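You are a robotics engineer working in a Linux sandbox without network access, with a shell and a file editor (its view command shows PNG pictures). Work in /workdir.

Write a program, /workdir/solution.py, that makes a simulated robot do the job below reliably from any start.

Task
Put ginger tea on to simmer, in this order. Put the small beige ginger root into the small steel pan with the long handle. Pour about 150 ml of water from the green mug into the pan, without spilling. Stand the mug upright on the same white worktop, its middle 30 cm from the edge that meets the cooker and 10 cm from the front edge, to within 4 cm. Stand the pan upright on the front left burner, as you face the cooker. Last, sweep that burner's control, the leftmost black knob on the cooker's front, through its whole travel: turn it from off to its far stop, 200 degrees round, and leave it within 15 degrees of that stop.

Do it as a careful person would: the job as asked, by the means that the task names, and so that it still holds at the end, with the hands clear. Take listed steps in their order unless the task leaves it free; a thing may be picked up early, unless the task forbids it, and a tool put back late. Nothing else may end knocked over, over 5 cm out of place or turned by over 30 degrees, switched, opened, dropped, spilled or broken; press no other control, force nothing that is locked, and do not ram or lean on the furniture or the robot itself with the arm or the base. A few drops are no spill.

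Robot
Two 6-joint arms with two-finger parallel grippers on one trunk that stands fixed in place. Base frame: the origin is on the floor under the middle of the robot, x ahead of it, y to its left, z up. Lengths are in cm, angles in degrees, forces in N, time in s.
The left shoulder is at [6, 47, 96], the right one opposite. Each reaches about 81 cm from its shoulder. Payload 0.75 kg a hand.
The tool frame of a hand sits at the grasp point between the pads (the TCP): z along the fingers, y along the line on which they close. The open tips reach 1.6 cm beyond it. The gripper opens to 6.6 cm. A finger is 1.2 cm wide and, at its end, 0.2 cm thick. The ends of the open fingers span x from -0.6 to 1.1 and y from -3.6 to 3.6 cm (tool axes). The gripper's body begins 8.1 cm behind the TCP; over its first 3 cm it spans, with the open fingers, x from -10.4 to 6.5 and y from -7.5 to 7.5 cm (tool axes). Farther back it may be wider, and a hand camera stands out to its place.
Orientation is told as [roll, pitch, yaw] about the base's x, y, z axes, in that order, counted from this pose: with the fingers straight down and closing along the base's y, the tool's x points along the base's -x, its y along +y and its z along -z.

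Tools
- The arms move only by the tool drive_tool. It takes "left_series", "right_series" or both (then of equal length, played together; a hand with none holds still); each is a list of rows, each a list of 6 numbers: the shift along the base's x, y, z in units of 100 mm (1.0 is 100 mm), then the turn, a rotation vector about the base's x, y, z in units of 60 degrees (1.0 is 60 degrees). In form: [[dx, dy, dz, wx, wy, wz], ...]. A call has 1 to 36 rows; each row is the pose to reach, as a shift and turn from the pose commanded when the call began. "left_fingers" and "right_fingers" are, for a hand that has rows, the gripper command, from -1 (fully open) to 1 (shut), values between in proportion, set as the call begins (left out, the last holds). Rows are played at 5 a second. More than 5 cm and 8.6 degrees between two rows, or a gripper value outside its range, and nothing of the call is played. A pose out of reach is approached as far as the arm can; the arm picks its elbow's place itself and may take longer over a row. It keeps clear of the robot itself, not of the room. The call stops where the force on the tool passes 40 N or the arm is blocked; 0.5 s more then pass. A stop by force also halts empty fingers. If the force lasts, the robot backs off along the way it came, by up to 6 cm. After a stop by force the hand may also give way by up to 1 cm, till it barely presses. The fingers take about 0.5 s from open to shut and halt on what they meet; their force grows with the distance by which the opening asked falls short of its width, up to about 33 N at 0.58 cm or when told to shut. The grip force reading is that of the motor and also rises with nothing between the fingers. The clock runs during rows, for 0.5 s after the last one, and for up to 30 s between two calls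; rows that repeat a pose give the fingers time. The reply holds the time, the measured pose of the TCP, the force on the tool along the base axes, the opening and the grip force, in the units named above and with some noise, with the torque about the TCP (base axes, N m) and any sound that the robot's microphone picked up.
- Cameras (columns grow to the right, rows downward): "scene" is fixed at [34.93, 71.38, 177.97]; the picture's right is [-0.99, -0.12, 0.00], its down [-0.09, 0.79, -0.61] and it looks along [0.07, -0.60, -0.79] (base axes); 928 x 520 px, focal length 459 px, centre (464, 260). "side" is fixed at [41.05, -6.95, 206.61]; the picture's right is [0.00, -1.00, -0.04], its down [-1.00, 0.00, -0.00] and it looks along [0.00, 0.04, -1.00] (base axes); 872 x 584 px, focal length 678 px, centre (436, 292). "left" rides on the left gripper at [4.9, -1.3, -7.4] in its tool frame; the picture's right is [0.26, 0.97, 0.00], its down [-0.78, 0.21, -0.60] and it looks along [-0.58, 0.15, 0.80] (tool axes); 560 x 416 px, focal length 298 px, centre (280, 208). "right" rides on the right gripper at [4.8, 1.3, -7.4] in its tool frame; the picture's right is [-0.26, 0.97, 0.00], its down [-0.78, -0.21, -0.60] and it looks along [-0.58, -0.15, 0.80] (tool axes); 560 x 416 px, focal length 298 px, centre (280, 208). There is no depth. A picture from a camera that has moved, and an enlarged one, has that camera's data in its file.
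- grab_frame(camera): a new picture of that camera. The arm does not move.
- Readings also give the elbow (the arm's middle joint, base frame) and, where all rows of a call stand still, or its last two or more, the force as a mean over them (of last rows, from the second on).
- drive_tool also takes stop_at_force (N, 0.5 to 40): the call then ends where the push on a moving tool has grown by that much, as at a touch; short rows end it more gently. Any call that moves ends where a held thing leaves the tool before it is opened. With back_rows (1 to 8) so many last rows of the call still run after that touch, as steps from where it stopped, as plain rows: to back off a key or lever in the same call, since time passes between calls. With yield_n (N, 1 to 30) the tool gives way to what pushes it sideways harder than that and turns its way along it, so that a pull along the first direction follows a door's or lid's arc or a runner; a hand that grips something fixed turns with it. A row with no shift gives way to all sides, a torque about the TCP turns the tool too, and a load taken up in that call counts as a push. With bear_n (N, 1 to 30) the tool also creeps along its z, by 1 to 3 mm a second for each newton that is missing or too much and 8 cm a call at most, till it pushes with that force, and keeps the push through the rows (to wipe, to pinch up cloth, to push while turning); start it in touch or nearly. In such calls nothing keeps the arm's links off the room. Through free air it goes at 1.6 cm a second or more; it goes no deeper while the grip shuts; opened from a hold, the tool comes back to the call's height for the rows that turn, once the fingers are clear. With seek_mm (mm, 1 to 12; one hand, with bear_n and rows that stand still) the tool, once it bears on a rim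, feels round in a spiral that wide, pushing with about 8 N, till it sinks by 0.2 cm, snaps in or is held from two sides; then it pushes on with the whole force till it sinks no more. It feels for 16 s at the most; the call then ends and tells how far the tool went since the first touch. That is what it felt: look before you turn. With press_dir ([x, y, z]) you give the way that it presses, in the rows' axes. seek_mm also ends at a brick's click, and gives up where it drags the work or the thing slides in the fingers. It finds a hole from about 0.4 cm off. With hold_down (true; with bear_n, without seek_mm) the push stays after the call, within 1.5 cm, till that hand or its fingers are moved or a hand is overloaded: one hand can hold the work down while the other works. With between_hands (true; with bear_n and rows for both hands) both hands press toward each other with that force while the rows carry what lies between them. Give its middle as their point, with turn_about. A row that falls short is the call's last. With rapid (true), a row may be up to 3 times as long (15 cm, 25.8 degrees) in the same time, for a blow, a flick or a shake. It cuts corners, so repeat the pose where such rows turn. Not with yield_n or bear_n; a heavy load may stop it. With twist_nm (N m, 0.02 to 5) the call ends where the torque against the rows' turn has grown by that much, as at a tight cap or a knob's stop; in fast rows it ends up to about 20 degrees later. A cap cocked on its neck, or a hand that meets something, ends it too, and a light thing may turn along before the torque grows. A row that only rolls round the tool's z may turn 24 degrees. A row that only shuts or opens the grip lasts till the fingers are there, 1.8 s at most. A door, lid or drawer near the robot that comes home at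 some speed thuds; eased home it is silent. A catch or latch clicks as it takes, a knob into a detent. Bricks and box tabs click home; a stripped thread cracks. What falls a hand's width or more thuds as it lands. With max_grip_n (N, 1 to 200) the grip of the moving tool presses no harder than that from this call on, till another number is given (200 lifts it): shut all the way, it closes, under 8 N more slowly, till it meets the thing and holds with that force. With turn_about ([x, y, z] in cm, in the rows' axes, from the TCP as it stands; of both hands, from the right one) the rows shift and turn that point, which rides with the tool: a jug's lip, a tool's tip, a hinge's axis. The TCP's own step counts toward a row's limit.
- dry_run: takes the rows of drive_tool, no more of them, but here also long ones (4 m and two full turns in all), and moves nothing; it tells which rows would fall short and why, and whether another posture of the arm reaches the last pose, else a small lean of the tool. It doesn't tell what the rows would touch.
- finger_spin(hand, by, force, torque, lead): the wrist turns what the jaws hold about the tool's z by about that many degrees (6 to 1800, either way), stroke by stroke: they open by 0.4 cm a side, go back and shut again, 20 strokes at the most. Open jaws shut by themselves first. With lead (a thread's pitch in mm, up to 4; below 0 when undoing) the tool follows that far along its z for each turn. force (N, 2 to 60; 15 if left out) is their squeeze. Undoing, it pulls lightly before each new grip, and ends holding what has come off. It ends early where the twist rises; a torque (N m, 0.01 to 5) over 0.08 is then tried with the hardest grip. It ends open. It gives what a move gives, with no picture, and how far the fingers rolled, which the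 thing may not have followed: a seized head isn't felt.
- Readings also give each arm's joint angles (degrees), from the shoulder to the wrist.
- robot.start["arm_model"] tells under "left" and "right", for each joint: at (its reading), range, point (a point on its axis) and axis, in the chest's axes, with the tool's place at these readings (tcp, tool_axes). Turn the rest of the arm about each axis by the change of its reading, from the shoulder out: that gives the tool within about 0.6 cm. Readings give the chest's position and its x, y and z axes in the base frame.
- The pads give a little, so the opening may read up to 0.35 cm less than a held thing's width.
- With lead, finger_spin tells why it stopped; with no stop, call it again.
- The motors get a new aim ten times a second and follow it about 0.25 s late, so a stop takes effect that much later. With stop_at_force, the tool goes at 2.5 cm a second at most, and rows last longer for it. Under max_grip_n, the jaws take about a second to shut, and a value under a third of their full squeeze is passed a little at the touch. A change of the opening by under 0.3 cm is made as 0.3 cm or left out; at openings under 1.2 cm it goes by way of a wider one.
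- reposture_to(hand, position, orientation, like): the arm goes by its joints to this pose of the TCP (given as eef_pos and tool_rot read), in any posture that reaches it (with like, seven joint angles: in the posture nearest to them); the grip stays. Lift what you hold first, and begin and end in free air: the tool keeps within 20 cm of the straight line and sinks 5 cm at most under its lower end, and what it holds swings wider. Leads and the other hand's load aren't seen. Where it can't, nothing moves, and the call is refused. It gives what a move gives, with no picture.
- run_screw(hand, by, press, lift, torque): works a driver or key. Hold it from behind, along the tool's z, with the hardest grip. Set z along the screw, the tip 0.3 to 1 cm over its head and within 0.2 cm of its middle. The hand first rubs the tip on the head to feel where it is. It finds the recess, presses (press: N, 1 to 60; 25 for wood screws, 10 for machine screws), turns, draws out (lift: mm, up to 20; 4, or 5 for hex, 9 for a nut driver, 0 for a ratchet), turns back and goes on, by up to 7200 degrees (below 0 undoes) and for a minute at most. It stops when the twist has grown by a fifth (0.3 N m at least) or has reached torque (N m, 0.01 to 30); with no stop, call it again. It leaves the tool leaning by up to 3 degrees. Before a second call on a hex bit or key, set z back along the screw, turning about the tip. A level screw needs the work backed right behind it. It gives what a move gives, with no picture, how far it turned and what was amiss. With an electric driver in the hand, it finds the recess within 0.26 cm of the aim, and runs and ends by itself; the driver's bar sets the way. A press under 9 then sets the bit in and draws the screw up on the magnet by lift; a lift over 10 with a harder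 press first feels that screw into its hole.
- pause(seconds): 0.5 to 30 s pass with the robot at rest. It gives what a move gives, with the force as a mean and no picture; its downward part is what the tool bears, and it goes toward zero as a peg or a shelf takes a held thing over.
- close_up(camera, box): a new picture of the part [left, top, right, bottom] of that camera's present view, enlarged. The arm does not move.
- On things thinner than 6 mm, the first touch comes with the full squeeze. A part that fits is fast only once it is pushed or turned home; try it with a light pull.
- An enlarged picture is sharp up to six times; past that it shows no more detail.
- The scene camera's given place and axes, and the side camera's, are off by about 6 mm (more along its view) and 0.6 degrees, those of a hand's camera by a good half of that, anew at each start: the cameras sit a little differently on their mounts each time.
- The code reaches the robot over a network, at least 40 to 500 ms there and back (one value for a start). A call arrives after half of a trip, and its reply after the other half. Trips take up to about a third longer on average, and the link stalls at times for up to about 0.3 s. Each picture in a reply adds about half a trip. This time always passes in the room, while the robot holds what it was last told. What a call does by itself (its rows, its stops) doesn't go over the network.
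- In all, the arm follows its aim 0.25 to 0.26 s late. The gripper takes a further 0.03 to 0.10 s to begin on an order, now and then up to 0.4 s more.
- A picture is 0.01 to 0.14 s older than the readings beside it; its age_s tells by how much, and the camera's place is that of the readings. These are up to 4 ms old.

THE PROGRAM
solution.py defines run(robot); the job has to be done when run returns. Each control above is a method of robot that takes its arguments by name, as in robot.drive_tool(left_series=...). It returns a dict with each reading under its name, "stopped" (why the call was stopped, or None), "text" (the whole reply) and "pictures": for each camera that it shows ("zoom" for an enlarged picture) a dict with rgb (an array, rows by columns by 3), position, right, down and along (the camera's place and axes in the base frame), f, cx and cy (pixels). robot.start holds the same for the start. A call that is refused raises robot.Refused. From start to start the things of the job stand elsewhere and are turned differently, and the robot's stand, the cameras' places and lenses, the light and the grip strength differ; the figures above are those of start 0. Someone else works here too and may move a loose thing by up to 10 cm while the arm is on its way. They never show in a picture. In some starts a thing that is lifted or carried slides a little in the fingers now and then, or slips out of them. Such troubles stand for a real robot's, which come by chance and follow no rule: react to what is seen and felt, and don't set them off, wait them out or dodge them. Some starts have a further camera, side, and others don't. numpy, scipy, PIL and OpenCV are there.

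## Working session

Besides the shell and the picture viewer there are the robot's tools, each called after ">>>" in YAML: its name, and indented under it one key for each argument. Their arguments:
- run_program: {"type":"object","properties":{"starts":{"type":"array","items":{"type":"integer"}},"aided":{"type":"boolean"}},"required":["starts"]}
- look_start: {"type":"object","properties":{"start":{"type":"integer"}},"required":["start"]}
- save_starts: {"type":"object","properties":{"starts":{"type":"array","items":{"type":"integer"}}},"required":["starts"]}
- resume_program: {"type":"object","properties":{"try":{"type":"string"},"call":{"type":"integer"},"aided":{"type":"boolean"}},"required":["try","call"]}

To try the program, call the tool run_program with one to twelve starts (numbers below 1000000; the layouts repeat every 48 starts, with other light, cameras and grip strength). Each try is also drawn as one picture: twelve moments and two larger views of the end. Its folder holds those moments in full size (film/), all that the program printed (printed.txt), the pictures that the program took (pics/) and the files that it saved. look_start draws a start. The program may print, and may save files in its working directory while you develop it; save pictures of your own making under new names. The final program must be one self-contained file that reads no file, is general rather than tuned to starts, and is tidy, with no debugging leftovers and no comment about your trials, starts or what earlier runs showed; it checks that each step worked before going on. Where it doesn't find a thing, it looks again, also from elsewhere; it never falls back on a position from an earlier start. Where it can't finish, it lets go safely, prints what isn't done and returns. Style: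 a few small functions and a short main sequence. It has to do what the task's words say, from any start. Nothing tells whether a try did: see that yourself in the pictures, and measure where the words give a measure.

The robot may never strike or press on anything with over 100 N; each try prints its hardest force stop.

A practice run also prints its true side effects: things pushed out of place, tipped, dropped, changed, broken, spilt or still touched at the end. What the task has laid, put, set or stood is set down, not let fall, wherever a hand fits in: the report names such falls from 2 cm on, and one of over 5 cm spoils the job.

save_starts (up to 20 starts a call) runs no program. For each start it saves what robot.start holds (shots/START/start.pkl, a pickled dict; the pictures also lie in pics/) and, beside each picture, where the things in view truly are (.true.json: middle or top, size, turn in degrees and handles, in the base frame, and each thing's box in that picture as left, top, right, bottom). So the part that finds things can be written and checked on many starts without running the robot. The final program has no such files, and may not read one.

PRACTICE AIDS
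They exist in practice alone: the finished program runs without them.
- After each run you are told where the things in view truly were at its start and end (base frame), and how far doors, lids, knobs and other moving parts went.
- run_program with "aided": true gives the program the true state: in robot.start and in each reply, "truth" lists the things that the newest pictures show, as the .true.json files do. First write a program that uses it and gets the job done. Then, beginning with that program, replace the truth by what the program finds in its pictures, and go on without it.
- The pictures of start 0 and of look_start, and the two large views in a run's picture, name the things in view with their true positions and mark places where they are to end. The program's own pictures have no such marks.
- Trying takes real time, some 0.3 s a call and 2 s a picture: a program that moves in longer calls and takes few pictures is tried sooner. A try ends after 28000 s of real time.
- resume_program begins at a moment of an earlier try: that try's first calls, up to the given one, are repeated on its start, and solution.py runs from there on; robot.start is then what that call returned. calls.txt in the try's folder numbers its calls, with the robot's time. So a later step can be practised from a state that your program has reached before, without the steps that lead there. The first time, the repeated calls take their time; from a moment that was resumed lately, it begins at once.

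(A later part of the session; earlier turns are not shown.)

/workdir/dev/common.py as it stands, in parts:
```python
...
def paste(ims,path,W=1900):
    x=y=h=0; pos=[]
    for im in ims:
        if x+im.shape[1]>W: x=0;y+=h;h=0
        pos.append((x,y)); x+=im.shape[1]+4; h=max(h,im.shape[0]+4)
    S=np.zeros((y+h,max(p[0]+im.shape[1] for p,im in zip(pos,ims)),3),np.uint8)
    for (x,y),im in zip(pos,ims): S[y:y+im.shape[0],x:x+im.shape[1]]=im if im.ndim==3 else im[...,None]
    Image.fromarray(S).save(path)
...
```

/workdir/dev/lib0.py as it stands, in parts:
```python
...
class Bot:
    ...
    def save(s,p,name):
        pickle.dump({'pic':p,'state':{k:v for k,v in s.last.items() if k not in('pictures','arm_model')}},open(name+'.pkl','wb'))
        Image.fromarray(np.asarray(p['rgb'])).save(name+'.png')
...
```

>>> run_program:
  starts: [24000,24002,24003,24006,24007,24017,24021,24023,24024,24027,24030,24043]

```text
start 24000: the program ran to its end; ended at 447 s after 229 calls; force stops 0; side effects: ginger root was let fall 3 cm into its place; picture: runs/094_start24000/film.png
truly, at the start (base frame, cm): ginger root middle [43.6, 0.8, 92.4], turned -80.0 degrees; milk pan middle [61.9, 1.9, 96.3], turned -125.0 degrees; mug middle [48.4, 12.9, 96.1], turned 150.0 degrees; left worktop top [54.0, 23.0, 91.4], turned -90.0 degrees; front left ring top [56.5, -26.5, 94.6], turned -90.0 degrees; front left knob middle [36.8, -22.9, 85.3], turned to 0.0 degrees (shut 0.0, open 200.0); back right knob middle [36.8, -60.0, 85.3], turned to 0.0 degrees (shut 0.0, open 200.0); back left knob middle [36.8, -34.0, 85.3], turned to 0.0 degrees (shut 0.0, open 200.0); front right knob middle [36.8, -71.1, 85.3], turned to 0.0 degrees (shut 0.0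, open 200.0); burner cap middle [56.5, -67.5, 92.7], turned -90.0 degrees; burner cap middle [56.5, -26.5, 92.7], turned -90.0 degrees
truly, at the end (base frame, cm): ginger root middle [53.9, -26.0, 96.2], turned -12.0 degrees; milk pan middle [50.2, -32.1, 99.5], turned -125.0 degrees; mug middle [50.2, 20.7, 96.1], turned 157.0 degrees; left worktop top [54.0, 23.0, 91.4], turned -90.0 degrees; front left ring top [56.5, -26.5, 94.6], turned -90.0 degrees; front left knob middle [36.8, -22.9, 85.3], turned to 200.0 degrees (shut 0.0, open 200.0); back right knob middle [36.8, -60.0, 85.3], turned to 0.0 degrees (shut 0.0, open 200.0); back left knob middle [36.8, -34.0, 85.3], turned to 0.0 degrees (shut 0.0, open 200.0); front right knob middle [36.8, -71.1, 85.3], turned to 0.0 degrees (shut 0.0, open 200.0); burner cap middle [56.5, -67.5, 92.7], turned -90.0 degrees; burner cap middle [56.5, -26.5, 92.7], turned -90.0 degrees
truly, parts that move: front left knob turns from 0 (shut) to 200 (open) degrees: 0 at the start, 0 to 200 on the way, 200 at the end; back right knob turns from 0 (shut) to 200 (open) degrees: 0 at the start, 0 to 0 on the way, 0 at the end; back left knob turns from 0 (shut) to 200 (open) degrees: 0 at the start, 0 to 0 on the way, 0 at the end; front right knob turns from 0 (shut) to 200 (open) degrees: 0 at the start, 0 to 0 on the way, 0 at the end; utensil drawer slides from 0 (shut) to 400 (open) mm: 0 at the start, 0 to 0 on the way, 0 at the end; oven door turns from 0 (shut) to 88 (open) degrees: -0 at the start, -0 to -0 on the way, -0 at the end
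Done.

start 24002: the program ran to its end; ended at 434 s after 221 calls; force stops 0; side effects: none; picture: runs/094_start24002/film.png
truly, at the start (base frame, cm): ginger root middle [38.5, -6.6, 92.4], turned 97.0 degrees; milk pan middle [56.9, -3.2, 96.3], turned -125.0 degrees; mug middle [43.5, 7.9, 96.1], turned 150.0 degrees; left worktop top [49.0, 18.0, 91.4], turned -90.0 degrees; front left ring top [51.5, -31.5, 94.6], turned -90.0 degrees; front left knob middle [31.8, -27.9, 85.3], turned to 0.0 degrees (shut 0.0, open 200.0); burner cap middle [51.5, -31.5, 92.7], turned -90.0 degrees; back left knob middle [31.8, -39.0, 85.3], turned to 0.0 degrees (shut 0.0, open 200.0)
truly, at the end (base frame, cm): ginger root middle [51.3, -30.2, 96.1], turned 144.0 degrees; milk pan middle [46.2, -37.0, 99.5], turned -126.0 degrees; mug middle [46.8, 17.0, 96.1], turned 155.0 degrees; left worktop top [49.0, 18.0, 91.4], turned -90.0 degrees; front left ring top [51.5, -31.5, 94.6], turned -90.0 degrees; front left knob middle [31.8, -27.9, 85.3], turned to 200.0 degrees (shut 0.0, open 200.0); back left knob middle [31.8, -39.0, 85.3], turned to 0.0 degrees (shut 0.0, open 200.0); back right knob middle [31.8, -65.0, 85.3], turned to 0.0 degrees (shut 0.0, open 200.0); burner cap middle [51.5, -31.5, 92.7], turned -90.0 degrees; burner cap middle [51.5, -72.5, 92.7], turned -90.0 degrees; front right knob middle [31.8, -76.1, 85.3], turned to 0.0 degrees (shut 0.0, open 200.0); left hob grate middle [63.1, -34.4, 92.7], turned -90.0 degrees
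truly, parts that move: front left knob turns from 0 (shut) to 200 (open) degrees: 0 at the start, 0 to 200 on the way, 200 at the end; back left knob turns from 0 (shut) to 200 (open) degrees: 0 at the start, 0 to 0 on the way, 0 at the end; back right knob turns from 0 (shut) to 200 (open) degrees: 0 at the start, 0 to 0 on the way, 0 at the end; front right knob turns from 0 (shut) to 200 (open) degrees: 0 at the start, 0 to 0 on the way, 0 at the end; utensil drawer slides from 0 (shut) to 400 (open) mm: 0 at the start, 0 to 0 on the way, 0 at the end; oven door turns from 0 (shut) to 88 (open) degrees: -0 at the start, -0 to -0 on the way, -0 at the end
Done.

start 24003: the program ran to its end; ended at 358 s after 229 calls; force stops 0; side effects: none; picture: runs/094_start24003/film.png
truly, at the start (base frame, cm): ginger root middle [39.0, 11.7, 92.4], turned -78.0 degrees; milk pan middle [56.9, 16.9, 96.3], turned -125.0 degrees; mug middle [43.4, 27.9, 96.1], turned 150.0 degrees; left worktop top [49.0, 38.0, 91.4], turned -90.0 degrees; front left ring top [51.5, -11.5, 94.6], turned -90.0 degrees; front left knob middle [31.8, -7.9, 85.3], turned to 0.0 degrees (shut 0.0, open 200.0); back right knob middle [31.8, -45.0, 85.3], turned to 0.0 degrees (shut 0.0, open 200.0); front right knob middle [31.8, -56.1, 85.3], turned to 0.0 degrees (shut 0.0, open 200.0); burner cap middle [51.5, -52.5, 92.7], turned -90.0 degrees; right hob grate middle [63.2, -49.6, 92.7], turned -90.0 degrees; back left knob middle [31.8, -19.0, 85.3], turned to 0.0 degrees (shut 0.0, open 200.0)
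truly, at the end (base frame, cm): ginger root middle [50.2, -10.3, 96.1], turned -26.0 degrees; milk pan middle [46.3, -17.5, 99.5], turned -125.0 degrees; mug middle [45.6, 36.3, 96.1], turned 155.0 degrees; left worktop top [49.0, 38.0, 91.4], turned -90.0 degrees; front left ring top [51.5, -11.5, 94.6], turned -90.0 degrees; front left knob middle [31.8, -7.9, 85.3], turned to 200.0 degrees (shut 0.0, open 200.0); back right knob middle [31.8, -45.0, 85.3], turned to 0.0 degrees (shut 0.0, open 200.0); front right knob middle [31.8, -56.1, 85.3], turned to 0.0 degrees (shut 0.0, open 200.0); burner cap middle [51.5, -52.5, 92.7], turned -90.0 degrees; right hob grate middle [63.2, -49.6, 92.7], turned -90.0 degrees; back left knob middle [31.8, -19.0, 85.3], turned to 0.0 degrees (shut 0.0, open 200.0)
truly, parts that move: front left knob turns from 0 (shut) to 200 (open) degrees: 0 at the start, 0 to 200 on the way, 200 at the end; back right knob turns from 0 (shut) to 200 (open) degrees: 0 at the start, 0 to 0 on the way, 0 at the end; front right knob turns from 0 (shut) to 200 (open) degrees: 0 at the start, 0 to 0 on the way, 0 at the end; back left knob turns from 0 (shut) to 200 (open) degrees: 0 at the start, 0 to 0 on the way, 0 at the end; utensil drawer slides from 0 (shut) to 400 (open) mm: 0 at the start, 0 to 0 on the way, 0 at the end; oven door turns from 0 (shut) to 88 (open) degrees: -0 at the start, -0 to -0 on the way, -0 at the end
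Done.

start 24006: the program ran to its end; ended at 452 s after 295 calls; force stops 0; side effects: ginger root was let fall 3 cm into its place; picture: runs/094_start24006/film.png
truly, at the start (base frame, cm): ginger root middle [34.6, -10.2, 92.4], turned 92.0 degrees; milk pan middle [51.9, -8.2, 96.3], turned -125.0 degrees; mug middle [38.4, 2.9, 96.1], turned 150.0 degrees; left worktop top [44.0, 13.0, 91.4], turned -90.0 degrees; front left ring top [46.5, -36.5, 94.6], turned -90.0 degrees; front left knob middle [26.8, -32.9, 85.3], turned to 0.0 degrees (shut 0.0, open 200.0); burner cap middle [46.5, -36.5, 92.7], turned -90.0 degrees; pink gerbera middle [71.2, -11.4, 115.6], turned -90.0 degrees
truly, at the end (base frame, cm): ginger root middle [45.4, -36.4, 96.1], turned 133.0 degrees; milk pan middle [41.4, -42.5, 99.5], turned -125.0 degrees; mug middle [41.2, 12.9, 96.1], turned 137.0 degrees; left worktop top [44.0, 13.0, 91.4], turned -90.0 degrees; front left ring top [46.5, -36.5, 94.6], turned -90.0 degrees; front left knob middle [26.8, -32.9, 85.3], turned to 200.0 degrees (shut 0.0, open 200.0); back left knob middle [26.8, -44.0, 85.3], turned to 0.0 degrees (shut 0.0, open 200.0); burner cap middle [46.5, -36.5, 92.7], turned -90.0 degrees; left hob grate middle [58.1, -39.4, 92.7], turned -90.0 degrees; back right knob middle [26.8, -70.0, 85.3], turned to 0.0 degrees (shut 0.0, open 200.0); burner cap middle [46.5, -77.5, 92.7], turned -90.0 degrees
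truly, parts that move: front left knob turns from 0 (shut) to 200 (open) degrees: 0 at the start, 0 to 200 on the way, 200 at the end; back left knob turns from 0 (shut) to 200 (open) degrees: 0 at the start, 0 to 0 on the way, 0 at the end; back right knob turns from 0 (shut) to 200 (open) degrees: 0 at the start, 0 to 0 on the way, 0 at the end; utensil drawer slides from 0 (shut) to 400 (open) mm: 0 at the start, 0 to 0 on the way, 0 at the end; front right knob turns from 0 (shut) to 200 (open) degrees: 0 at the start, 0 to 0 on the way, 0 at the end; oven door turns from 0 (shut) to 88 (open) degrees: -0 at the start, -0 to -0 on the way, -0 at the end
Setback: the mug isn't between the fingers
Done.

start 24007: the program ran to its end; ended at 370 s after 234 calls; force stops 0; side effects: none; picture: runs/094_start24007/film.png
truly, at the start (base frame, cm): ginger root middle [34.1, 10.7, 92.4], turned -99.0 degrees; milk pan middle [51.9, 11.9, 96.3], turned -125.0 degrees; mug middle [38.4, 22.9, 96.1], turned 150.0 degrees; left worktop top [44.0, 33.0, 91.4], turned -90.0 degrees; front left ring top [46.5, -16.5, 94.6], turned -90.0 degrees; front left knob middle [26.8, -12.9, 85.3], turned to 0.0 degrees (shut 0.0, open 200.0); burner cap middle [46.5, -57.5, 92.7], turned -90.0 degrees; back right knob middle [26.8, -50.0, 85.3], turned to 0.0 degrees (shut 0.0, open 200.0); front right knob middle [26.8, -61.1, 85.3], turned to 0.0 degrees (shut 0.0, open 200.0); right hob grate middle [58.2, -54.6, 92.7], turned -90.0 degrees; back left knob middle [26.8, -24.0, 85.3], turned to 0.0 degrees (shut 0.0, open 200.0); pink gerbera middle [71.2, 8.6, 115.6], turned -90.0 degrees; burner cap middle [46.5, -16.5, 92.7], turned -90.0 degrees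; pink gerbera middle [71.4, 13.8, 115.3], turned -90.0 degrees; apple middle [65.5, 25.2, 97.5], turned -104.0 degrees; left hob grate middle [58.2, -19.4, 92.7], turned -90.0 degrees
truly, at the end (base frame, cm): ginger root middle [46.9, -14.5, 96.2], turned -28.0 degrees; milk pan middle [42.0, -21.8, 99.5], turned -125.0 degrees; mug middle [40.8, 32.8, 96.1], turned 150.0 degrees; left worktop top [44.0, 33.0, 91.4], turned -90.0 degrees; front left ring top [46.5, -16.5, 94.6], turned -90.0 degrees; front left knob middle [26.8, -12.9, 85.3], turned to 200.0 degrees (shut 0.0, open 200.0); back right knob middle [26.8, -50.0, 85.3], turned to 0.0 degrees (shut 0.0, open 200.0); burner cap middle [46.5, -57.5, 92.7], turned -90.0 degrees; front right knob middle [26.8, -61.1, 85.3], turned to 0.0 degrees (shut 0.0, open 200.0); right hob grate middle [58.2, -54.6, 92.7], turned -90.0 degrees; back left knob middle [26.8, -24.0, 85.3], turned to 0.0 degrees (shut 0.0, open 200.0); orange middle [64.9, 39.8, 98.0], turned -54.0 degrees; burner cap middle [46.5, -16.5, 92.7], turned -90.0 degrees
truly, parts that move: front left knob turns from 0 (shut) to 200 (open) degrees: 0 at the start, 0 to 200 on the way, 200 at the end; back right knob turns from 0 (shut) to 200 (open) degrees: 0 at the start, 0 to 0 on the way, 0 at the end; front right knob turns from 0 (shut) to 200 (open) degrees: 0 at the start, 0 to 0 on the way, 0 at the end; back left knob turns from 0 (shut) to 200 (open) degrees: 0 at the start, 0 to 0 on the way, 0 at the end; utensil drawer slides from 0 (shut) to 400 (open) mm: 0 at the start, 0 to 0 on the way, 0 at the end; oven door turns from 0 (shut) to 88 (open) degrees: -0 at the start, -0 to -0 on the way, -0 at the end
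Done.

start 24017: the program ran to its end; ended at 449 s after 237 calls; force stops 0; side effects: none; picture: runs/094_start24017/film.png
truly, at the start (base frame, cm): ginger root middle [39.3, 8.2, 92.4], turned 78.0 degrees; milk pan middle [56.9, 11.9, 96.3], turned -125.0 degrees; mug middle [43.4, 22.9, 96.1], turned 150.0 degrees; left worktop top [49.0, 33.0, 91.4], turned -90.0 degrees; front left ring top [51.5, -16.5, 94.6], turned -90.0 degrees; front left knob middle [31.8, -12.9, 85.3], turned to 0.0 degrees (shut 0.0, open 200.0); back right knob middle [31.8, -50.0, 85.3], turned to 0.0 degrees (shut 0.0, open 200.0); burner cap middle [51.5, -57.5, 92.7], turned -90.0 degrees; front right knob middle [31.8, -61.1, 85.3], turned to 0.0 degrees (shut 0.0, open 200.0); back left knob middle [31.8, -24.0, 85.3], turned to 0.0 degrees (shut 0.0, open 200.0); right hob grate middle [63.2, -54.6, 92.7], turned -90.0 degrees; burner cap middle [51.5, -16.5, 92.7], turned -90.0 degrees
truly, at the end (base frame, cm): ginger root middle [50.7, -14.2, 96.1], turned 153.0 degrees; milk pan middle [46.3, -21.1, 99.5], turned -124.0 degrees; mug middle [45.1, 31.3, 96.1], turned 157.0 degrees; left worktop top [49.0, 33.0, 91.4], turned -90.0 degrees; front left ring top [51.5, -16.5, 94.6], turned -90.0 degrees; front left knob middle [31.8, -12.9, 85.3], turned to 198.0 degrees (shut 0.0, open 200.0); back right knob middle [31.8, -50.0, 85.3], turned to 0.0 degrees (shut 0.0, open 200.0); front right knob middle [31.8, -61.1, 85.3], turned to 0.0 degrees (shut 0.0, open 200.0); burner cap middle [51.5, -57.5, 92.7], turned -90.0 degrees; back left knob middle [31.8, -24.0, 85.3], turned to 0.0 degrees (shut 0.0, open 200.0); right hob grate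 middle [63.2, -54.6, 92.7], turned -90.0 degrees
truly, parts that move: front left knob turns from 0 (shut) to 200 (open) degrees: 0 at the start, 0 to 200 on the way, 198 at the end; back right knob turns from 0 (shut) to 200 (open) degrees: 0 at the start, 0 to 0 on the way, 0 at the end; front right knob turns from 0 (shut) to 200 (open) degrees: 0 at the start, 0 to 0 on the way, 0 at the end; back left knob turns from 0 (shut) to 200 (open) degrees: 0 at the start, 0 to 0 on the way, 0 at the end; utensil drawer slides from 0 (shut) to 400 (open) mm: 0 at the start, 0 to 0 on the way, 0 at the end; oven door turns from 0 (shut) to 88 (open) degrees: -0 at the start, -0 to -0 on the way, -0 at the end
Done.

start 24021: the program ran to its end; ended at 485 s after 241 calls; force stops 0; side effects: none; picture: runs/094_start24021/film.png
truly, at the start (base frame, cm): ginger root middle [38.3, 11.3, 92.4], turned -90.0 degrees; milk pan middle [56.9, 16.9, 96.3], turned -125.0 degrees; mug middle [43.4, 27.9, 96.1], turned 150.0 degrees; left worktop top [49.0, 38.0, 91.4], turned -90.0 degrees; front left ring top [51.5, -11.5, 94.6], turned -90.0 degrees; front left knob middle [31.8, -7.9, 85.3], turned to 0.0 degrees (shut 0.0, open 200.0); back right knob middle [31.8, -45.0, 85.3], turned to 0.0 degrees (shut 0.0, open 200.0); front right knob middle [31.8, -56.1, 85.3], turned to 0.0 degrees (shut 0.0, open 200.0); burner cap middle [51.5, -52.5, 92.7], turned -90.0 degrees; right hob grate middle [63.2, -49.6, 92.7], turned -90.0 degrees; back left knob middle [31.8, -19.0, 85.3], turned to 0.0 degrees (shut 0.0, open 200.0)
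truly, at the end (base frame, cm): ginger root middle [50.8, -11.2, 96.1], turned -29.0 degrees; milk pan middle [46.7, -17.5, 99.5], turned -128.0 degrees; mug middle [44.8, 35.3, 96.1], turned 167.0 degrees; left worktop top [49.0, 38.0, 91.4], turned -90.0 degrees; front left ring top [51.5, -11.5, 94.6], turned -90.0 degrees; front left knob middle [31.8, -7.9, 85.3], turned to 200.0 degrees (shut 0.0, open 200.0); back right knob middle [31.8, -45.0, 85.3], turned to 0.0 degrees (shut 0.0, open 200.0); front right knob middle [31.8, -56.1, 85.3], turned to 0.0 degrees (shut 0.0, open 200.0); burner cap middle [51.5, -52.5, 92.7], turned -90.0 degrees; right hob grate middle [63.2, -49.6, 92.7], turned -90.0 degrees; back left knob middle [31.8, -19.0, 85.3], turned to 0.0 degrees (shut 0.0, open 200.0)
truly, parts that move: front left knob turns from 0 (shut) to 200 (open) degrees: 0 at the start, 0 to 200 on the way, 200 at the end; back right knob turns from 0 (shut) to 200 (open) degrees: 0 at the start, 0 to 0 on the way, 0 at the end; front right knob turns from 0 (shut) to 200 (open) degrees: 0 at the start, 0 to 0 on the way, 0 at the end; back left knob turns from 0 (shut) to 200 (open) degrees: 0 at the start, 0 to 0 on the way, 0 at the end; utensil drawer slides from 0 (shut) to 400 (open) mm: 0 at the start, 0 to 0 on the way, 0 at the end; oven door turns from 0 (shut) to 88 (open) degrees: -0 at the start, -0 to -0 on the way, -0 at the end
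Done.

start 24023: the program ran to its end; ended at 387 s after 249 calls; force stops 0; side effects: none; picture: runs/094_start24023/film.png
truly, at the start (base frame, cm): ginger root middle [33.2, 16.6, 92.4], turned -69.0 degrees; milk pan middle [51.9, 16.9, 96.3], turned -125.0 degrees; mug middle [38.4, 27.9, 96.1], turned 150.0 degrees; left worktop top [44.0, 38.0, 91.4], turned -90.0 degrees; front left ring top [46.5, -11.5, 94.6], turned -90.0 degrees; front left knob middle [26.8, -7.9, 85.3], turned to 0.0 degrees (shut 0.0, open 200.0); burner cap middle [46.5, -52.5, 92.7], turned -90.0 degrees; back right knob middle [26.8, -45.0, 85.3], turned to 0.0 degrees (shut 0.0, open 200.0); front right knob middle [26.8, -56.1, 85.3], turned to 0.0 degrees (shut 0.0, open 200.0); right hob grate middle [58.2, -49.6, 92.7], turned -90.0 degrees; back left knob middle [26.8, -19.0, 85.3], turned to 0.0 degrees (shut 0.0, open 200.0); pink gerbera middle [71.2, 13.6, 115.6], turned -90.0 degrees; apple middle [65.5, 30.2, 97.5], turned -104.0 degrees; pink gerbera middle [71.4, 18.8, 115.3], turned -90.0 degrees; orange middle [64.9, 44.8, 98.0], turned -54.0 degrees
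truly, at the end (base frame, cm): ginger root middle [46.6, -10.5, 96.1], turned -18.0 degrees; milk pan middle [42.2, -17.3, 99.5], turned -128.0 degrees; mug middle [41.5, 36.0, 96.1], turned 162.0 degrees; left worktop top [44.0, 38.0, 91.4], turned -90.0 degrees; front left ring top [46.5, -11.5, 94.6], turned -90.0 degrees; front left knob middle [26.8, -7.9, 85.3], turned to 200.0 degrees (shut 0.0, open 200.0); burner cap middle [46.5, -52.5, 92.7], turned -90.0 degrees; back right knob middle [26.8, -45.0, 85.3], turned to 0.0 degrees (shut 0.0, open 200.0); front right knob middle [26.8, -56.1, 85.3], turned to 0.0 degrees (shut 0.0, open 200.0); right hob grate middle [58.2, -49.6, 92.7], turned -90.0 degrees; back left knob middle [26.8, -19.0, 85.3], turned to 0.0 degrees (shut 0.0, open 200.0); orange middle [64.9, 44.8, 98.0], turned -54.0 degrees
truly, parts that move: front left knob turns from 0 (shut) to 200 (open) degrees: 0 at the start, 0 to 200 on the way, 200 at the end; back right knob turns from 0 (shut) to 200 (open) degrees: 0 at the start, 0 to 0 on the way, 0 at the end; front right knob turns from 0 (shut) to 200 (open) degrees: 0 at the start, 0 to 0 on the way, 0 at the end; back left knob turns from 0 (shut) to 200 (open) degrees: 0 at the start, 0 to 0 on the way, 0 at the end; utensil drawer slides from 0 (shut) to 400 (open) mm: 0 at the start, 0 to 0 on the way, 0 at the end; oven door turns from 0 (shut) to 88 (open) degrees: -0 at the start, -0 to -0 on the way, -0 at the end
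Done.

start 24024: the program ran to its end; ended at 369 s after 222 calls; force stops 0; side effects: none; picture: runs/094_start24024/film.png
truly, at the start (base frame, cm): ginger root middle [33.2, -3.3, 92.4], turned -86.0 degrees; milk pan middle [51.9, 1.9, 96.3], turned -125.0 degrees; mug middle [38.4, 12.9, 96.1], turned 150.0 degrees; left worktop top [44.0, 23.0, 91.4], turned -90.0 degrees; front left ring top [46.5, -26.5, 94.6], turned -90.0 degrees; front left knob middle [26.8, -22.9, 85.3], turned to 0.0 degrees (shut 0.0, open 200.0); back left knob middle [26.8, -34.0, 85.3], turned to 0.0 degrees (shut 0.0, open 200.0); back right knob middle [26.8, -60.0, 85.3], turned to 0.0 degrees (shut 0.0, open 200.0); burner cap middle [46.5, -26.5, 92.7], turned -90.0 degrees; burner cap middle [46.5, -67.5, 92.7], turned -90.0 degrees; left hob grate middle [58.2, -29.4, 92.7], turned -90.0 degrees; right hob grate middle [58.2, -64.6, 92.7], turned -90.0 degrees; front right knob middle [26.8, -71.1, 85.3], turned to 0.0 degrees (shut 0.0, open 200.0); orange middle [64.9, 29.8, 98.0], turned -54.0 degrees; orange middle [70.2, 35.9, 99.2], turned -110.0 degrees
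truly, at the end (base frame, cm): ginger root middle [45.1, -26.5, 96.1], turned -35.0 degrees; milk pan middle [41.3, -32.9, 99.5], turned -125.0 degrees; mug middle [40.7, 21.0, 96.1], turned 159.0 degrees; left worktop top [44.0, 23.0, 91.4], turned -90.0 degrees; front left ring top [46.5, -26.5, 94.6], turned -90.0 degrees; front left knob middle [26.8, -22.9, 85.3], turned to 200.0 degrees (shut 0.0, open 200.0); back left knob middle [26.8, -34.0, 85.3], turned to 0.0 degrees (shut 0.0, open 200.0); back right knob middle [26.8, -60.0, 85.3], turned to 0.0 degrees (shut 0.0, open 200.0); burner cap middle [46.5, -26.5, 92.7], turned -90.0 degrees; burner cap middle [46.5, -67.5, 92.7], turned -90.0 degrees; front right knob middle [26.8, -71.1, 85.3], turned to 0.0 degrees (shut 0.0, open 200.0); left hob grate middle [58.2, -29.3, 92.7], turned -90.0 degrees; right hob grate middle [58.2, -64.6, 92.7], turned -90.0 degrees
truly, parts that move: front left knob turns from 0 (shut) to 200 (open) degrees: 0 at the start, 0 to 200 on the way, 200 at the end; back left knob turns from 0 (shut) to 200 (open) degrees: 0 at the start, 0 to 0 on the way, 0 at the end; back right knob turns from 0 (shut) to 200 (open) degrees: 0 at the start, 0 to 0 on the way, 0 at the end; front right knob turns from 0 (shut) to 200 (open) degrees: 0 at the start, 0 to 0 on the way, 0 at the end; utensil drawer slides from 0 (shut) to 400 (open) mm: 0 at the start, 0 to 0 on the way, 0 at the end; oven door turns from 0 (shut) to 88 (open) degrees: -0 at the start, -0 to -0 on the way, -0 at the end
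Done.

start 24027: the program ran to its end; ended at 355 s after 231 calls; force stops 1, the hardest at 42 N; side effects: none; picture: runs/094_start24027/film.png
truly, at the start (base frame, cm): ginger root middle [38.2, 4.4, 92.4], turned -72.0 degrees; milk pan middle [56.9, 6.9, 96.3], turned -125.0 degrees; mug middle [43.4, 17.9, 96.1], turned 150.0 degrees; left worktop top [49.0, 28.0, 91.4], turned -90.0 degrees; front left ring top [51.5, -21.5, 94.6], turned -90.0 degrees; front left knob middle [31.8, -17.9, 85.3], turned to 0.0 degrees (shut 0.0, open 200.0); back right knob middle [31.8, -55.0, 85.3], turned to 0.0 degrees (shut 0.0, open 200.0); burner cap middle [51.5, -62.5, 92.7], turned -90.0 degrees; back left knob middle [31.8, -29.0, 85.3], turned to 0.0 degrees (shut 0.0, open 200.0); front right knob middle [31.8, -66.1, 85.3], turned to 0.0 degrees (shut 0.0, open 200.0); burner cap middle [51.5, -21.5, 92.7], turned -90.0 degrees; right hob grate middle [63.2, -59.6, 92.7], turned -90.0 degrees; left hob grate middle [63.2, -24.4, 92.7], turned -90.0 degrees
truly, at the end (base frame, cm): ginger root middle [52.0, -22.6, 96.1], turned -44.0 degrees; milk pan middle [47.6, -28.5, 99.5], turned -130.0 degrees; mug middle [45.5, 26.1, 96.1], turned 163.0 degrees; left worktop top [49.0, 28.0, 91.4], turned -90.0 degrees; front left ring top [51.5, -21.5, 94.6], turned -90.0 degrees; front left knob middle [31.8, -17.9, 85.3], turned to 200.0 degrees (shut 0.0, open 200.0); back right knob middle [31.8, -55.0, 85.3], turned to 0.0 degrees (shut 0.0, open 200.0); back left knob middle [31.8, -29.0, 85.3], turned to 0.0 degrees (shut 0.0, open 200.0); front right knob middle [31.8, -66.1, 85.3], turned to 0.0 degrees (shut 0.0, open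 200.0); burner cap middle [51.5, -62.5, 92.7], turned -90.0 degrees; burner cap middle [51.5, -21.5, 92.7], turned -90.0 degrees; right hob grate middle [63.2, -59.6, 92.7], turned -90.0 degrees
truly, parts that move: front left knob turns from 0 (shut) to 200 (open) degrees: 0 at the start, 0 to 200 on the way, 200 at the end; back right knob turns from 0 (shut) to 200 (open) degrees: 0 at the start, 0 to 0 on the way, 0 at the end; back left knob turns from 0 (shut) to 200 (open) degrees: 0 at the start, 0 to 0 on the way, 0 at the end; front right knob turns from 0 (shut) to 200 (open) degrees: 0 at the start, 0 to 0 on the way, 0 at the end; utensil drawer slides from 0 (shut) to 400 (open) mm: 0 at the start, 0 to 0 on the way, 0 at the end; oven door turns from 0 (shut) to 88 (open) degrees: -0 at the start, -0 to -0 on the way, -0 at the end
Setback: the knob doesn't show
Done.

start 24030: the program ran to its end; ended at 486 s after 268 calls; force stops 0; side effects: ginger root was let fall 3 cm into its place; picture: runs/094_start24030/film.png
truly, at the start (base frame, cm): ginger root middle [44.2, -2.8, 92.4], turned -79.0 degrees; milk pan middle [61.9, 1.8, 96.3], turned -125.0 degrees; mug middle [48.5, 12.9, 96.1], turned 150.0 degrees; left worktop top [54.0, 23.0, 91.4], turned -90.0 degrees; front left ring top [56.5, -26.5, 94.6], turned -90.0 degrees; front left knob middle [36.8, -22.9, 85.3], turned to 0.0 degrees (shut 0.0, open 200.0); back left knob middle [36.8, -34.0, 85.3], turned to 0.0 degrees (shut 0.0, open 200.0); burner cap middle [56.5, -26.5, 92.7], turned -90.0 degrees
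truly, at the end (base frame, cm): ginger root middle [58.5, -24.6, 96.1], turned -56.0 degrees; milk pan middle [51.0, -31.6, 99.5], turned -124.0 degrees; mug middle [50.6, 21.6, 96.1], turned 163.0 degrees; left worktop top [54.0, 23.0, 91.4], turned -90.0 degrees; front left ring top [56.5, -26.5, 94.6], turned -90.0 degrees; front left knob middle [36.8, -22.9, 85.3], turned to 200.0 degrees (shut 0.0, open 200.0); back left knob middle [36.8, -34.0, 85.3], turned to 0.0 degrees (shut 0.0, open 200.0); back right knob middle [36.8, -60.0, 85.3], turned to 0.0 degrees (shut 0.0, open 200.0); front right knob middle [36.8, -71.1, 85.3], turned to 0.0 degrees (shut 0.0, open 200.0); burner cap middle [56.5, -26.5, 92.7], turned -90.0 degrees; burner cap middle [56.5, -67.5, 92.7], turned -90.0 degrees
truly, parts that move: front left knob turns from 0 (shut) to 200 (open) degrees: 0 at the start, 0 to 200 on the way, 200 at the end; back left knob turns from 0 (shut) to 200 (open) degrees: 0 at the start, 0 to 0 on the way, 0 at the end; back right knob turns from 0 (shut) to 200 (open) degrees: 0 at the start, 0 to 0 on the way, 0 at the end; front right knob turns from 0 (shut) to 200 (open) degrees: 0 at the start, 0 to 0 on the way, 0 at the end; utensil drawer slides from 0 (shut) to 400 (open) mm: 0 at the start, 0 to 0 on the way, 0 at the end; oven door turns from 0 (shut) to 88 (open) degrees: -0 at the start, -0 to -0 on the way, -0 at the end
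Done.

start 24043: the program ran to its end; ended at 366 s after 223 calls; force stops 0; side effects: none; picture: runs/094_start24043/film.png
truly, at the start (base frame, cm): ginger root middle [33.3, 4.2, 92.4], turned -112.0 degrees; milk pan middle [51.9, 6.9, 96.3], turned -125.0 degrees; mug middle [38.4, 17.9, 96.1], turned 150.0 degrees; left worktop top [44.0, 28.0, 91.4], turned -90.0 degrees; front left ring top [46.5, -21.5, 94.6], turned -90.0 degrees; front left knob middle [26.8, -17.9, 85.3], turned to 0.0 degrees (shut 0.0, open 200.0); back right knob middle [26.8, -55.0, 85.3], turned to 0.0 degrees (shut 0.0, open 200.0); burner cap middle [46.5, -62.5, 92.7], turned -90.0 degrees; back left knob middle [26.8, -29.0, 85.3], turned to 0.0 degrees (shut 0.0, open 200.0); front right knob middle [26.8, -66.1, 85.3], turned to 0.0 degrees (shut 0.0, open 200.0); right hob grate middle [58.2, -59.6, 92.7], turned -90.0 degrees; burner cap middle [46.5, -21.5, 92.7], turned -90.0 degrees; left hob grate middle [58.2, -24.4, 92.7], turned -90.0 degrees; pink gerbera middle [71.2, 3.6, 115.6], turned -90.0 degrees
truly, at the end (base frame, cm): ginger root middle [46.2, -19.1, 96.1], turned -36.0 degrees; milk pan middle [41.5, -26.5, 99.5], turned -124.0 degrees; mug middle [40.8, 27.3, 96.1], turned 150.0 degrees; left worktop top [44.0, 28.0, 91.4], turned -90.0 degrees; front left ring top [46.5, -21.5, 94.6], turned -90.0 degrees; front left knob middle [26.8, -17.9, 85.3], turned to 200.0 degrees (shut 0.0, open 200.0); back right knob middle [26.8, -55.0, 85.3], turned to 0.0 degrees (shut 0.0, open 200.0); burner cap middle [46.5, -62.5, 92.7], turned -90.0 degrees; back left knob middle [26.8, -29.0, 85.3], turned to 0.0 degrees (shut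 0.0, open 200.0); front right knob middle [26.8, -66.1, 85.3], turned to 0.0 degrees (shut 0.0, open 200.0); right hob grate middle [58.2, -59.6, 92.7], turned -90.0 degrees; burner cap middle [46.5, -21.5, 92.7], turned -90.0 degrees; left hob grate middle [58.2, -24.3, 92.7], turned -90.0 degrees; orange middle [64.9, 34.8, 98.0], turned -54.0 degrees
truly, parts that move: front left knob turns from 0 (shut) to 200 (open) degrees: 0 at the start, 0 to 200 on the way, 200 at the end; back right knob turns from 0 (shut) to 200 (open) degrees: 0 at the start, 0 to 0 on the way, 0 at the end; back left knob turns from 0 (shut) to 200 (open) degrees: 0 at the start, 0 to 0 on the way, 0 at the end; front right knob turns from 0 (shut) to 200 (open) degrees: 0 at the start, 0 to 0 on the way, 0 at the end; utensil drawer slides from 0 (shut) to 400 (open) mm: 0 at the start, 0 to 0 on the way, 0 at the end; oven door turns from 0 (shut) to 88 (open) degrees: -0 at the start, -0 to -0 on the way, -0 at the end
Done.
```

```bash
cd /workdir; python3 dev/t46.py 094 2>&1 | tail -30
cat runs/094_start24027/calls.txt | tail -70 | cut -c1-220
```

```text
runs/094_start24000 [208, 199, 196, 42, 66, 32] poured 157.0
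runs/094_start24002 [206, 206, 199, 67, 57, 62] poured 144.0
runs/094_start24003 [208, 208, 208, 49, 53, None] poured 157.0
runs/094_start24006 [210, 210, 204, 62, 85, 82, None, None, None, 39, None, 79] poured 131.0
runs/094_start24007 [200, 198, 196, 38, 39, 47] poured 159.0
runs/094_start24017 [217, 203, 208, 71, 85, None] poured 130.0
runs/094_start24021 [199, 204, 199, 68, 87, 52] poured 131.0
runs/094_start24023 [223, 203, 204, 41, 53, 114] poured 151.0
runs/094_start24024 [207, 196, 195, 49, 56, 57] poured 140.0
runs/094_start24027 [217, 204, 204, 78, 67, 49] poured 137.0
runs/094_start24030 [212, 206, 203, 51, 61, 37] poured 155.0
runs/094_start24043 [225, 226, 203, 51, 79, 60] poured 165.0
162 253.2 s drive_tool
163 254.2 s drive_tool
164 254.3 s grab_frame
165 255.9 s drive_tool
166 256.9 s drive_tool
167 257.0 s grab_frame
168 258.3 s drive_tool
169 258.4 s grab_frame
170 260.2 s drive_tool
171 262.6 s drive_tool
172 263.8 s drive_tool
173 266.0 s drive_tool
174 268.6 s reposture_to
175 269.7 s drive_tool
176 272.1 s reposture_to
177 274.9 s drive_tool
178 275.9 s drive_tool
179 276.0 s grab_frame
180 277.8 s drive_tool
181 278.8 s drive_tool
182 278.9 s grab_frame
183 280.5 s drive_tool
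184 281.5 s drive_tool
185 282.9 s drive_tool
186 284.5 s drive_tool
187 288.1 s drive_tool
188 291.0 s drive_tool
189 292.6 s drive_tool
190 293.8 s drive_tool
191 295.4 s drive_tool
192 295.5 s grab_frame
193 297.0 s drive_tool
194 298.0 s drive_tool
195 299.4 s drive_tool
196 301.1 s drive_tool
197 303.7 s drive_tool
198 306.9 s drive_tool
199 308.5 s drive_tool
200 309.7 s drive_tool
201 311.6 s drive_tool
202 311.7 s grab_frame
203 313.3 s drive_tool
204 314.4 s drive_tool
205 315.4 s drive_tool
206 316.4 s drive_tool
207 317.8 s drive_tool
208 319.4 s drive_tool
209 322.3 s drive_tool
210 323.9 s drive_tool
211 325.5 s drive_tool
212 326.8 s drive_tool
213 328.2 s drive_tool
214 328.3 s grab_frame
215 329.8 s drive_tool
216 331.0 s drive_tool
217 332.4 s drive_tool
218 334.1 s drive_tool
219 336.7 s drive_tool
220 338.8 s drive_tool
221 340.2 s drive_tool
222 341.4 s drive_tool
223 342.9 s drive_tool
224 343.1 s grab_frame
225 345.6 s drive_tool
226 347.0 s drive_tool
227 349.2 s drive_tool
228 350.5 s drive_tool
229 351.5 s drive_tool
230 354.1 s reposture_to
231 355.1 s drive_tool
```

View /workdir/runs/094_start24006/film.png

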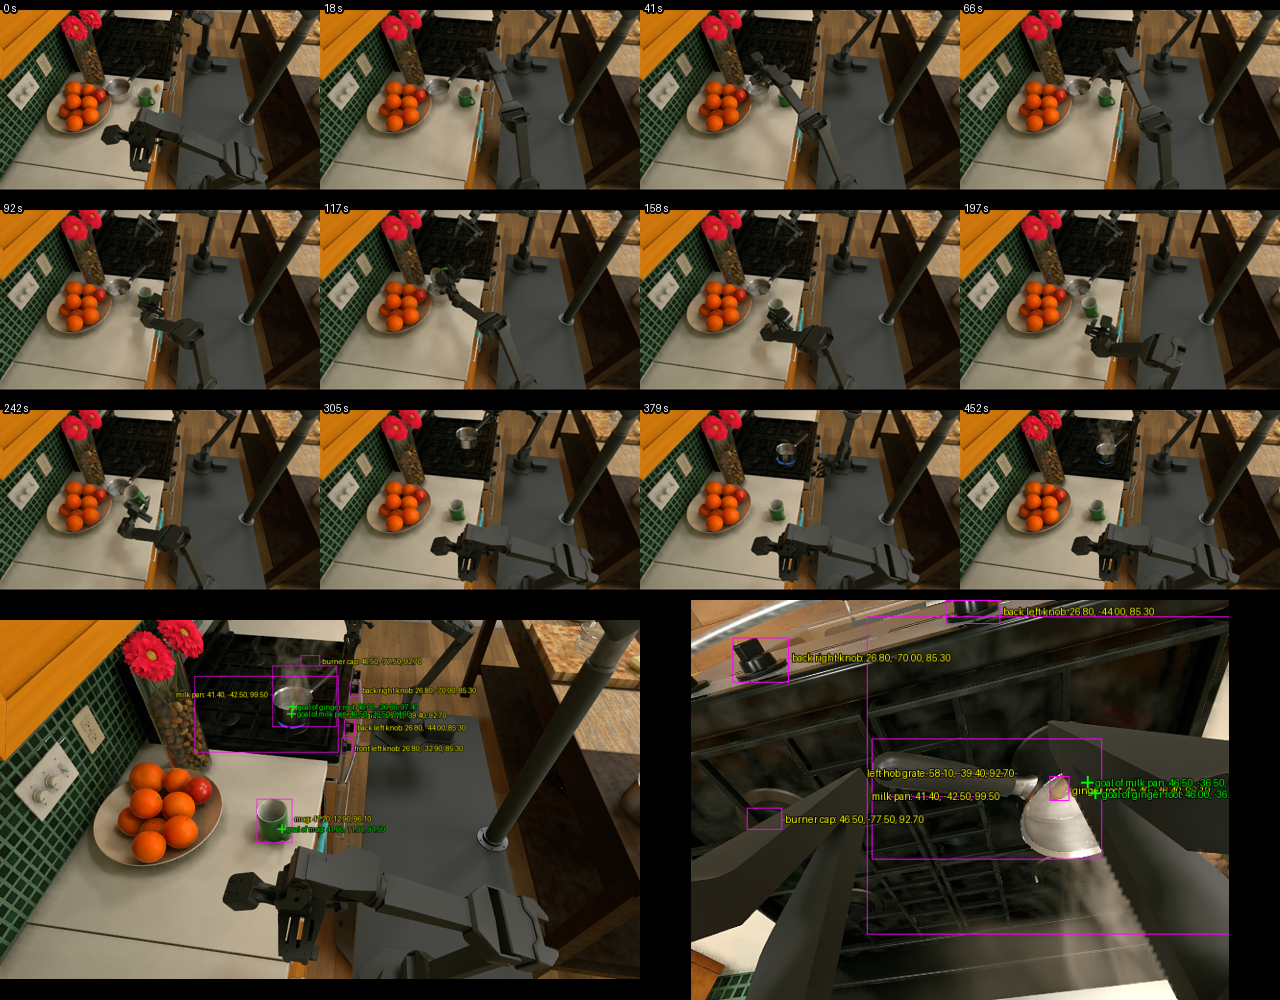

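```bash
cd /workdir; cat runs/094_start24006/printed.txt; sed -n 60,190p runs/094_start24006/calls.txt | awk '{printf "%s:%s:%s ", $1,$2,$4}'; echo; ls runs/094_start24006/pics | grep png | tr '\n' ' '; ls runs/094_start24006 runs/094_start24006/film; cat dev/t46.py
```

```text
Setback: the mug isn't between the fingers
Done.
60:76.5:grab_frame 61:80.4:reposture_to 62:82.0:drive_tool 63:83.0:drive_tool 64:83.1:grab_frame 65:85.2:drive_tool 66:86.2:drive_tool 67:86.3:grab_frame 68:87.9:drive_tool 69:89.9:drive_tool 70:92.3:drive_tool 71:95.1:drive_tool 72:96.5:drive_tool 73:99.0:drive_tool 74:100.0:drive_tool 75:100.1:grab_frame 76:100.3:close_up 77:105.1:drive_tool 78:106.1:drive_tool 79:106.1:grab_frame 80:106.3:close_up 81:110.4:drive_tool 82:110.5:grab_frame 83:110.7:close_up 84:117.3:drive_tool 85:117.4:grab_frame 86:117.5:close_up 87:124.2:drive_tool 88:130.7:pause 89:133.5:drive_tool 90:133.6:grab_frame 91:133.8:close_up 92:137.0:drive_tool 93:140.6:drive_tool 94:142.9:drive_tool 95:145.1:drive_tool 96:147.8:drive_tool 97:149.0:drive_tool 98:150.0:drive_tool 99:152.6:drive_tool 100:154.6:drive_tool 101:156.4:drive_tool 102:157.9:drive_tool 103:159.9:drive_tool 104:161.3:drive_tool 105:163.1:drive_tool 106:165.5:reposture_to 107:166.5:drive_tool 108:166.6:grab_frame 109:167.9:close_up 110:169.6:reposture_to 111:170.6:drive_tool 112:170.7:grab_frame 113:171.9:close_up 114:173.7:reposture_to 115:174.7:drive_tool 116:174.7:grab_frame 117:176.0:close_up 118:178.9:reposture_to 119:180.5:drive_tool 120:181.5:drive_tool 121:181.6:grab_frame 122:183.9:drive_tool 123:184.9:drive_tool 124:185.0:grab_frame 125:186.8:drive_tool 126:187.8:drive_tool 127:189.8:drive_tool 128:192.2:drive_tool 129:193.8:drive_tool 130:195.9:drive_tool 131:197.3:drive_tool 132:198.9:drive_tool 133:201.2:reposture_to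 134:202.2:drive_tool 135:204.2:reposture_to 136:205.2:drive_tool 137:205.3:grab_frame 138:205.4:close_up 139:209.4:reposture_to 140:210.4:drive_tool 141:210.5:grab_frame 142:211.9:close_up 143:213.7:reposture_to 144:214.7:drive_tool 145:214.7:grab_frame 146:216.2:close_up 147:217.7:reposture_to 148:218.7:drive_tool 149:219.7:drive_tool 150:220.7:drive_tool 151:220.8:grab_frame 152:221.9:close_up 153:224.9:reposture_to 154:226.3:drive_tool 155:227.3:drive_tool 156:227.3:grab_frame 157:229.3:drive_tool 158:230.2:drive_tool 159:230.3:grab_frame 160:231.9:drive_tool 161:233.9:drive_tool 162:236.3:drive_tool 163:239.1:drive_tool 164:240.4:drive_tool 165:242.0:drive_tool 166:244.2:drive_tool 167:245.8:drive_tool 168:247.0:drive_tool 169:249.8:drive_tool 170:251.5:drive_tool 171:253.1:drive_tool 172:254.7:drive_tool 173:256.7:drive_tool 174:258.1:drive_tool 175:259.9:drive_tool 176:262.3:reposture_to 177:263.3:drive_tool 178:263.4:grab_frame 179:264.4:close_up 180:266.1:reposture_to 181:267.0:drive_tool 182:267.1:grab_frame 183:268.2:close_up 184:269.7:reposture_to 185:270.6:drive_tool 186:270.7:grab_frame 187:272.0:close_up 188:274.3:reposture_to 189:275.3:drive_tool 190:276.5:reposture_to 
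000_left.png 000_right.png 000_scene.png 000_side.png 005_scene.png 006_zoom.png 009_left.png 013_scene.png 014_zoom.png 018_left.png 023_left.png 035_left.png 051_left.png 055_left.png 056_zoom.png 059_left.png 060_zoom.png 066_left.png 067_zoom.png 071_right.png 076_left.png 080_left.png 090_right.png 091_zoom.png 095_right.png 096_zoom.png 098_right.png 099_zoom.png 103_right.png 104_zoom.png 110_right.png 111_zoom.png 132_left.png 133_zoom.png 136_left.png 137_zoom.png 140_left.png 141_zoom.png 146_left.png 149_left.png 164_scene.png 165_zoom.png 168_left.png 169_zoom.png 172_left.png 173_zoom.png 179_left.png 180_zoom.png 184_left.png 188_left.png 209_left.png 210_zoom.png 213_left.png 214_zoom.png 218_left.png 219_zoom.png 224_right.png 227_right.png 232_right.png 252_right.png 256_right.png 258_right.png 268_right.png 279_right.png 289_right.png 298_right.png 308_right.png 319_right.png 329_right.png runs/094_start24006:
calls.txt
film
film.png
pics
printed.txt
solution.py

runs/094_start24006/film:
00_0s.png
01_18s.png
02_41s.png
03_66s.png
04_92s.png
05_117s.png
06_158s.png
07_197s.png
08_242s.png
09_305s.png
10_379s.png
11_452s.png
import sys, glob, json, os, re
import numpy as np
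from PIL import Image
sys.path.insert(0, 'dev')
import final_v3 as S
def load(p):
    d = json.load(open(p[:-4] + '.json')); d['rgb'] = np.array(Image.open(p).convert('RGB')); return S.View(d)
for run in sorted(glob.glob(f'runs/{sys.argv[1]}_*')):
    pics = sorted(glob.glob(run + '/pics/*.png'))
    out = []
    for a, b in zip(pics, pics[1:]):
        if a.endswith('left.png') and b.endswith('zoom.png') and not a.endswith('000_left.png'):
            v, z = load(a), load(b)
            aimed = z.rays(z.size[None] / 2.0)[0]
            R = S.squaring_turn(v, 3.0)
            at = z.eye + aimed * (S.WORKTOP_Z + 7 - z.eye[2]) / aimed[2] - 7 * S.Z
            v.rotate(R, v.eye); z.rotate(R, z.eye)
            best = max((S.find(v, S.MUG, np.r_[at, 150, 0, 0], S.grid((4, 4, 1.6), 0.8), True),), key=lambda p: 0)
            if best is None: out.append((os.path.basename(a)[:3], None)); continue
            mug, score = S.fit([v, z], S.mug_model, best, [1, 1, 1, 5, 0, 0], 0.3)
            depth, plain = S.water_depth(z, mug)
            ok = score > 0.22 and plain > np.interp(depth, (5, 7.5), (0.25, 0.1))
            out.append((os.path.basename(a)[:3], round((S.MUG_DEPTH - depth) * np.pi * S.MUG_BORE ** 2) if ok else None))
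    before = [v for n, v in out[:3] if v is not None]; after = [v for n, v in out[3:] if v is not None]
    print(run, [v for n, v in out], 'poured', np.median(before) - np.median(after) if before and after else None, flush=True)
```

```bash
cd /workdir; python3 - <<'E'
from PIL import Image
r='runs/094_start24006/'
names=['pics/132_left.png','pics/146_left.png','pics/149_left.png','pics/168_left.png','pics/184_left.png','pics/188_left.png','pics/076_left.png','pics/080_left.png','pics/209_left.png']
ims=[Image.open(r+n).convert('RGB').resize((480,356)) for n in names]
W=Image.new('RGB',(480*3,356*3))
for i,m in enumerate(ims): W.paste(m,(480*(i%3),356*(i//3)))
W.save('dev/v_a.png')
E
grep -n "def grasp" -A32 src/*.py | cut -d- -f2- | head -60
```

```text
src/d_arm.py:224:    def grasp(self, thing, pose, force):
225-        """Shuts the fingers on the thing that stands at this pose."""
226-        self.fingers(0, rows=8, max_grip_n=force)
227-        self.note_hold(pose)
228-        self.load, self.taken_at = thing, (self.place, self.axes)
229-        self.check_load()
230-
231-    def set_down(self, place, axes):
232-        """Carries the load over a pose of the tool and lowers it till it stands."""
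233-        self.move(np.r_[place[:2], max(self.place[2], place[2] + 6)], axes, speed=8, within=1.5)
234-        self.move(place + 6 * Z, axes, speed=6, within=0.5)
235-        self.move(place + 1.5 * Z, axes, speed=2.5, within=0.6, stop_at_force=35)
236-        print('over', self.place - place, self.reading('wrist_force'))  #dbg
237-        self.move(place - 0.3 * Z, axes, speed=2, stop_at_force=35)
238-        print('further', self.place - place, self.reading('wrist_force'))  #dbg
239-
240-    def withdraw(self):
241-        """Puts a load back where it was taken, draws the open fingers back, and parks."""
242-        if self.load:
243-            place, axes = self.taken_at
244-            self.move(np.r_[self.place[:2], max(self.place[2] + 3, place[2] + 7)], axes, speed=6)
245-            self.set_down(place, axes)
246-        if self.place[2] < CLEAR_Z:
247-            self.let_go(-8 * self.axes[:, 2])
248-        elif self.opening < 6:
249-            self.fingers(6.6)
250-        self.park()
251-
252-    def let_go(self, away):
253-        """Opens as far as the load needs, draws back, and opens fully."""
254-        load, self.load = self.load, None
255-        self.fingers(max(load.free_width if load else 2.3, self.opening + 0.5), rows=4)
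256-        self.move(self.place + away, speed=6)
```

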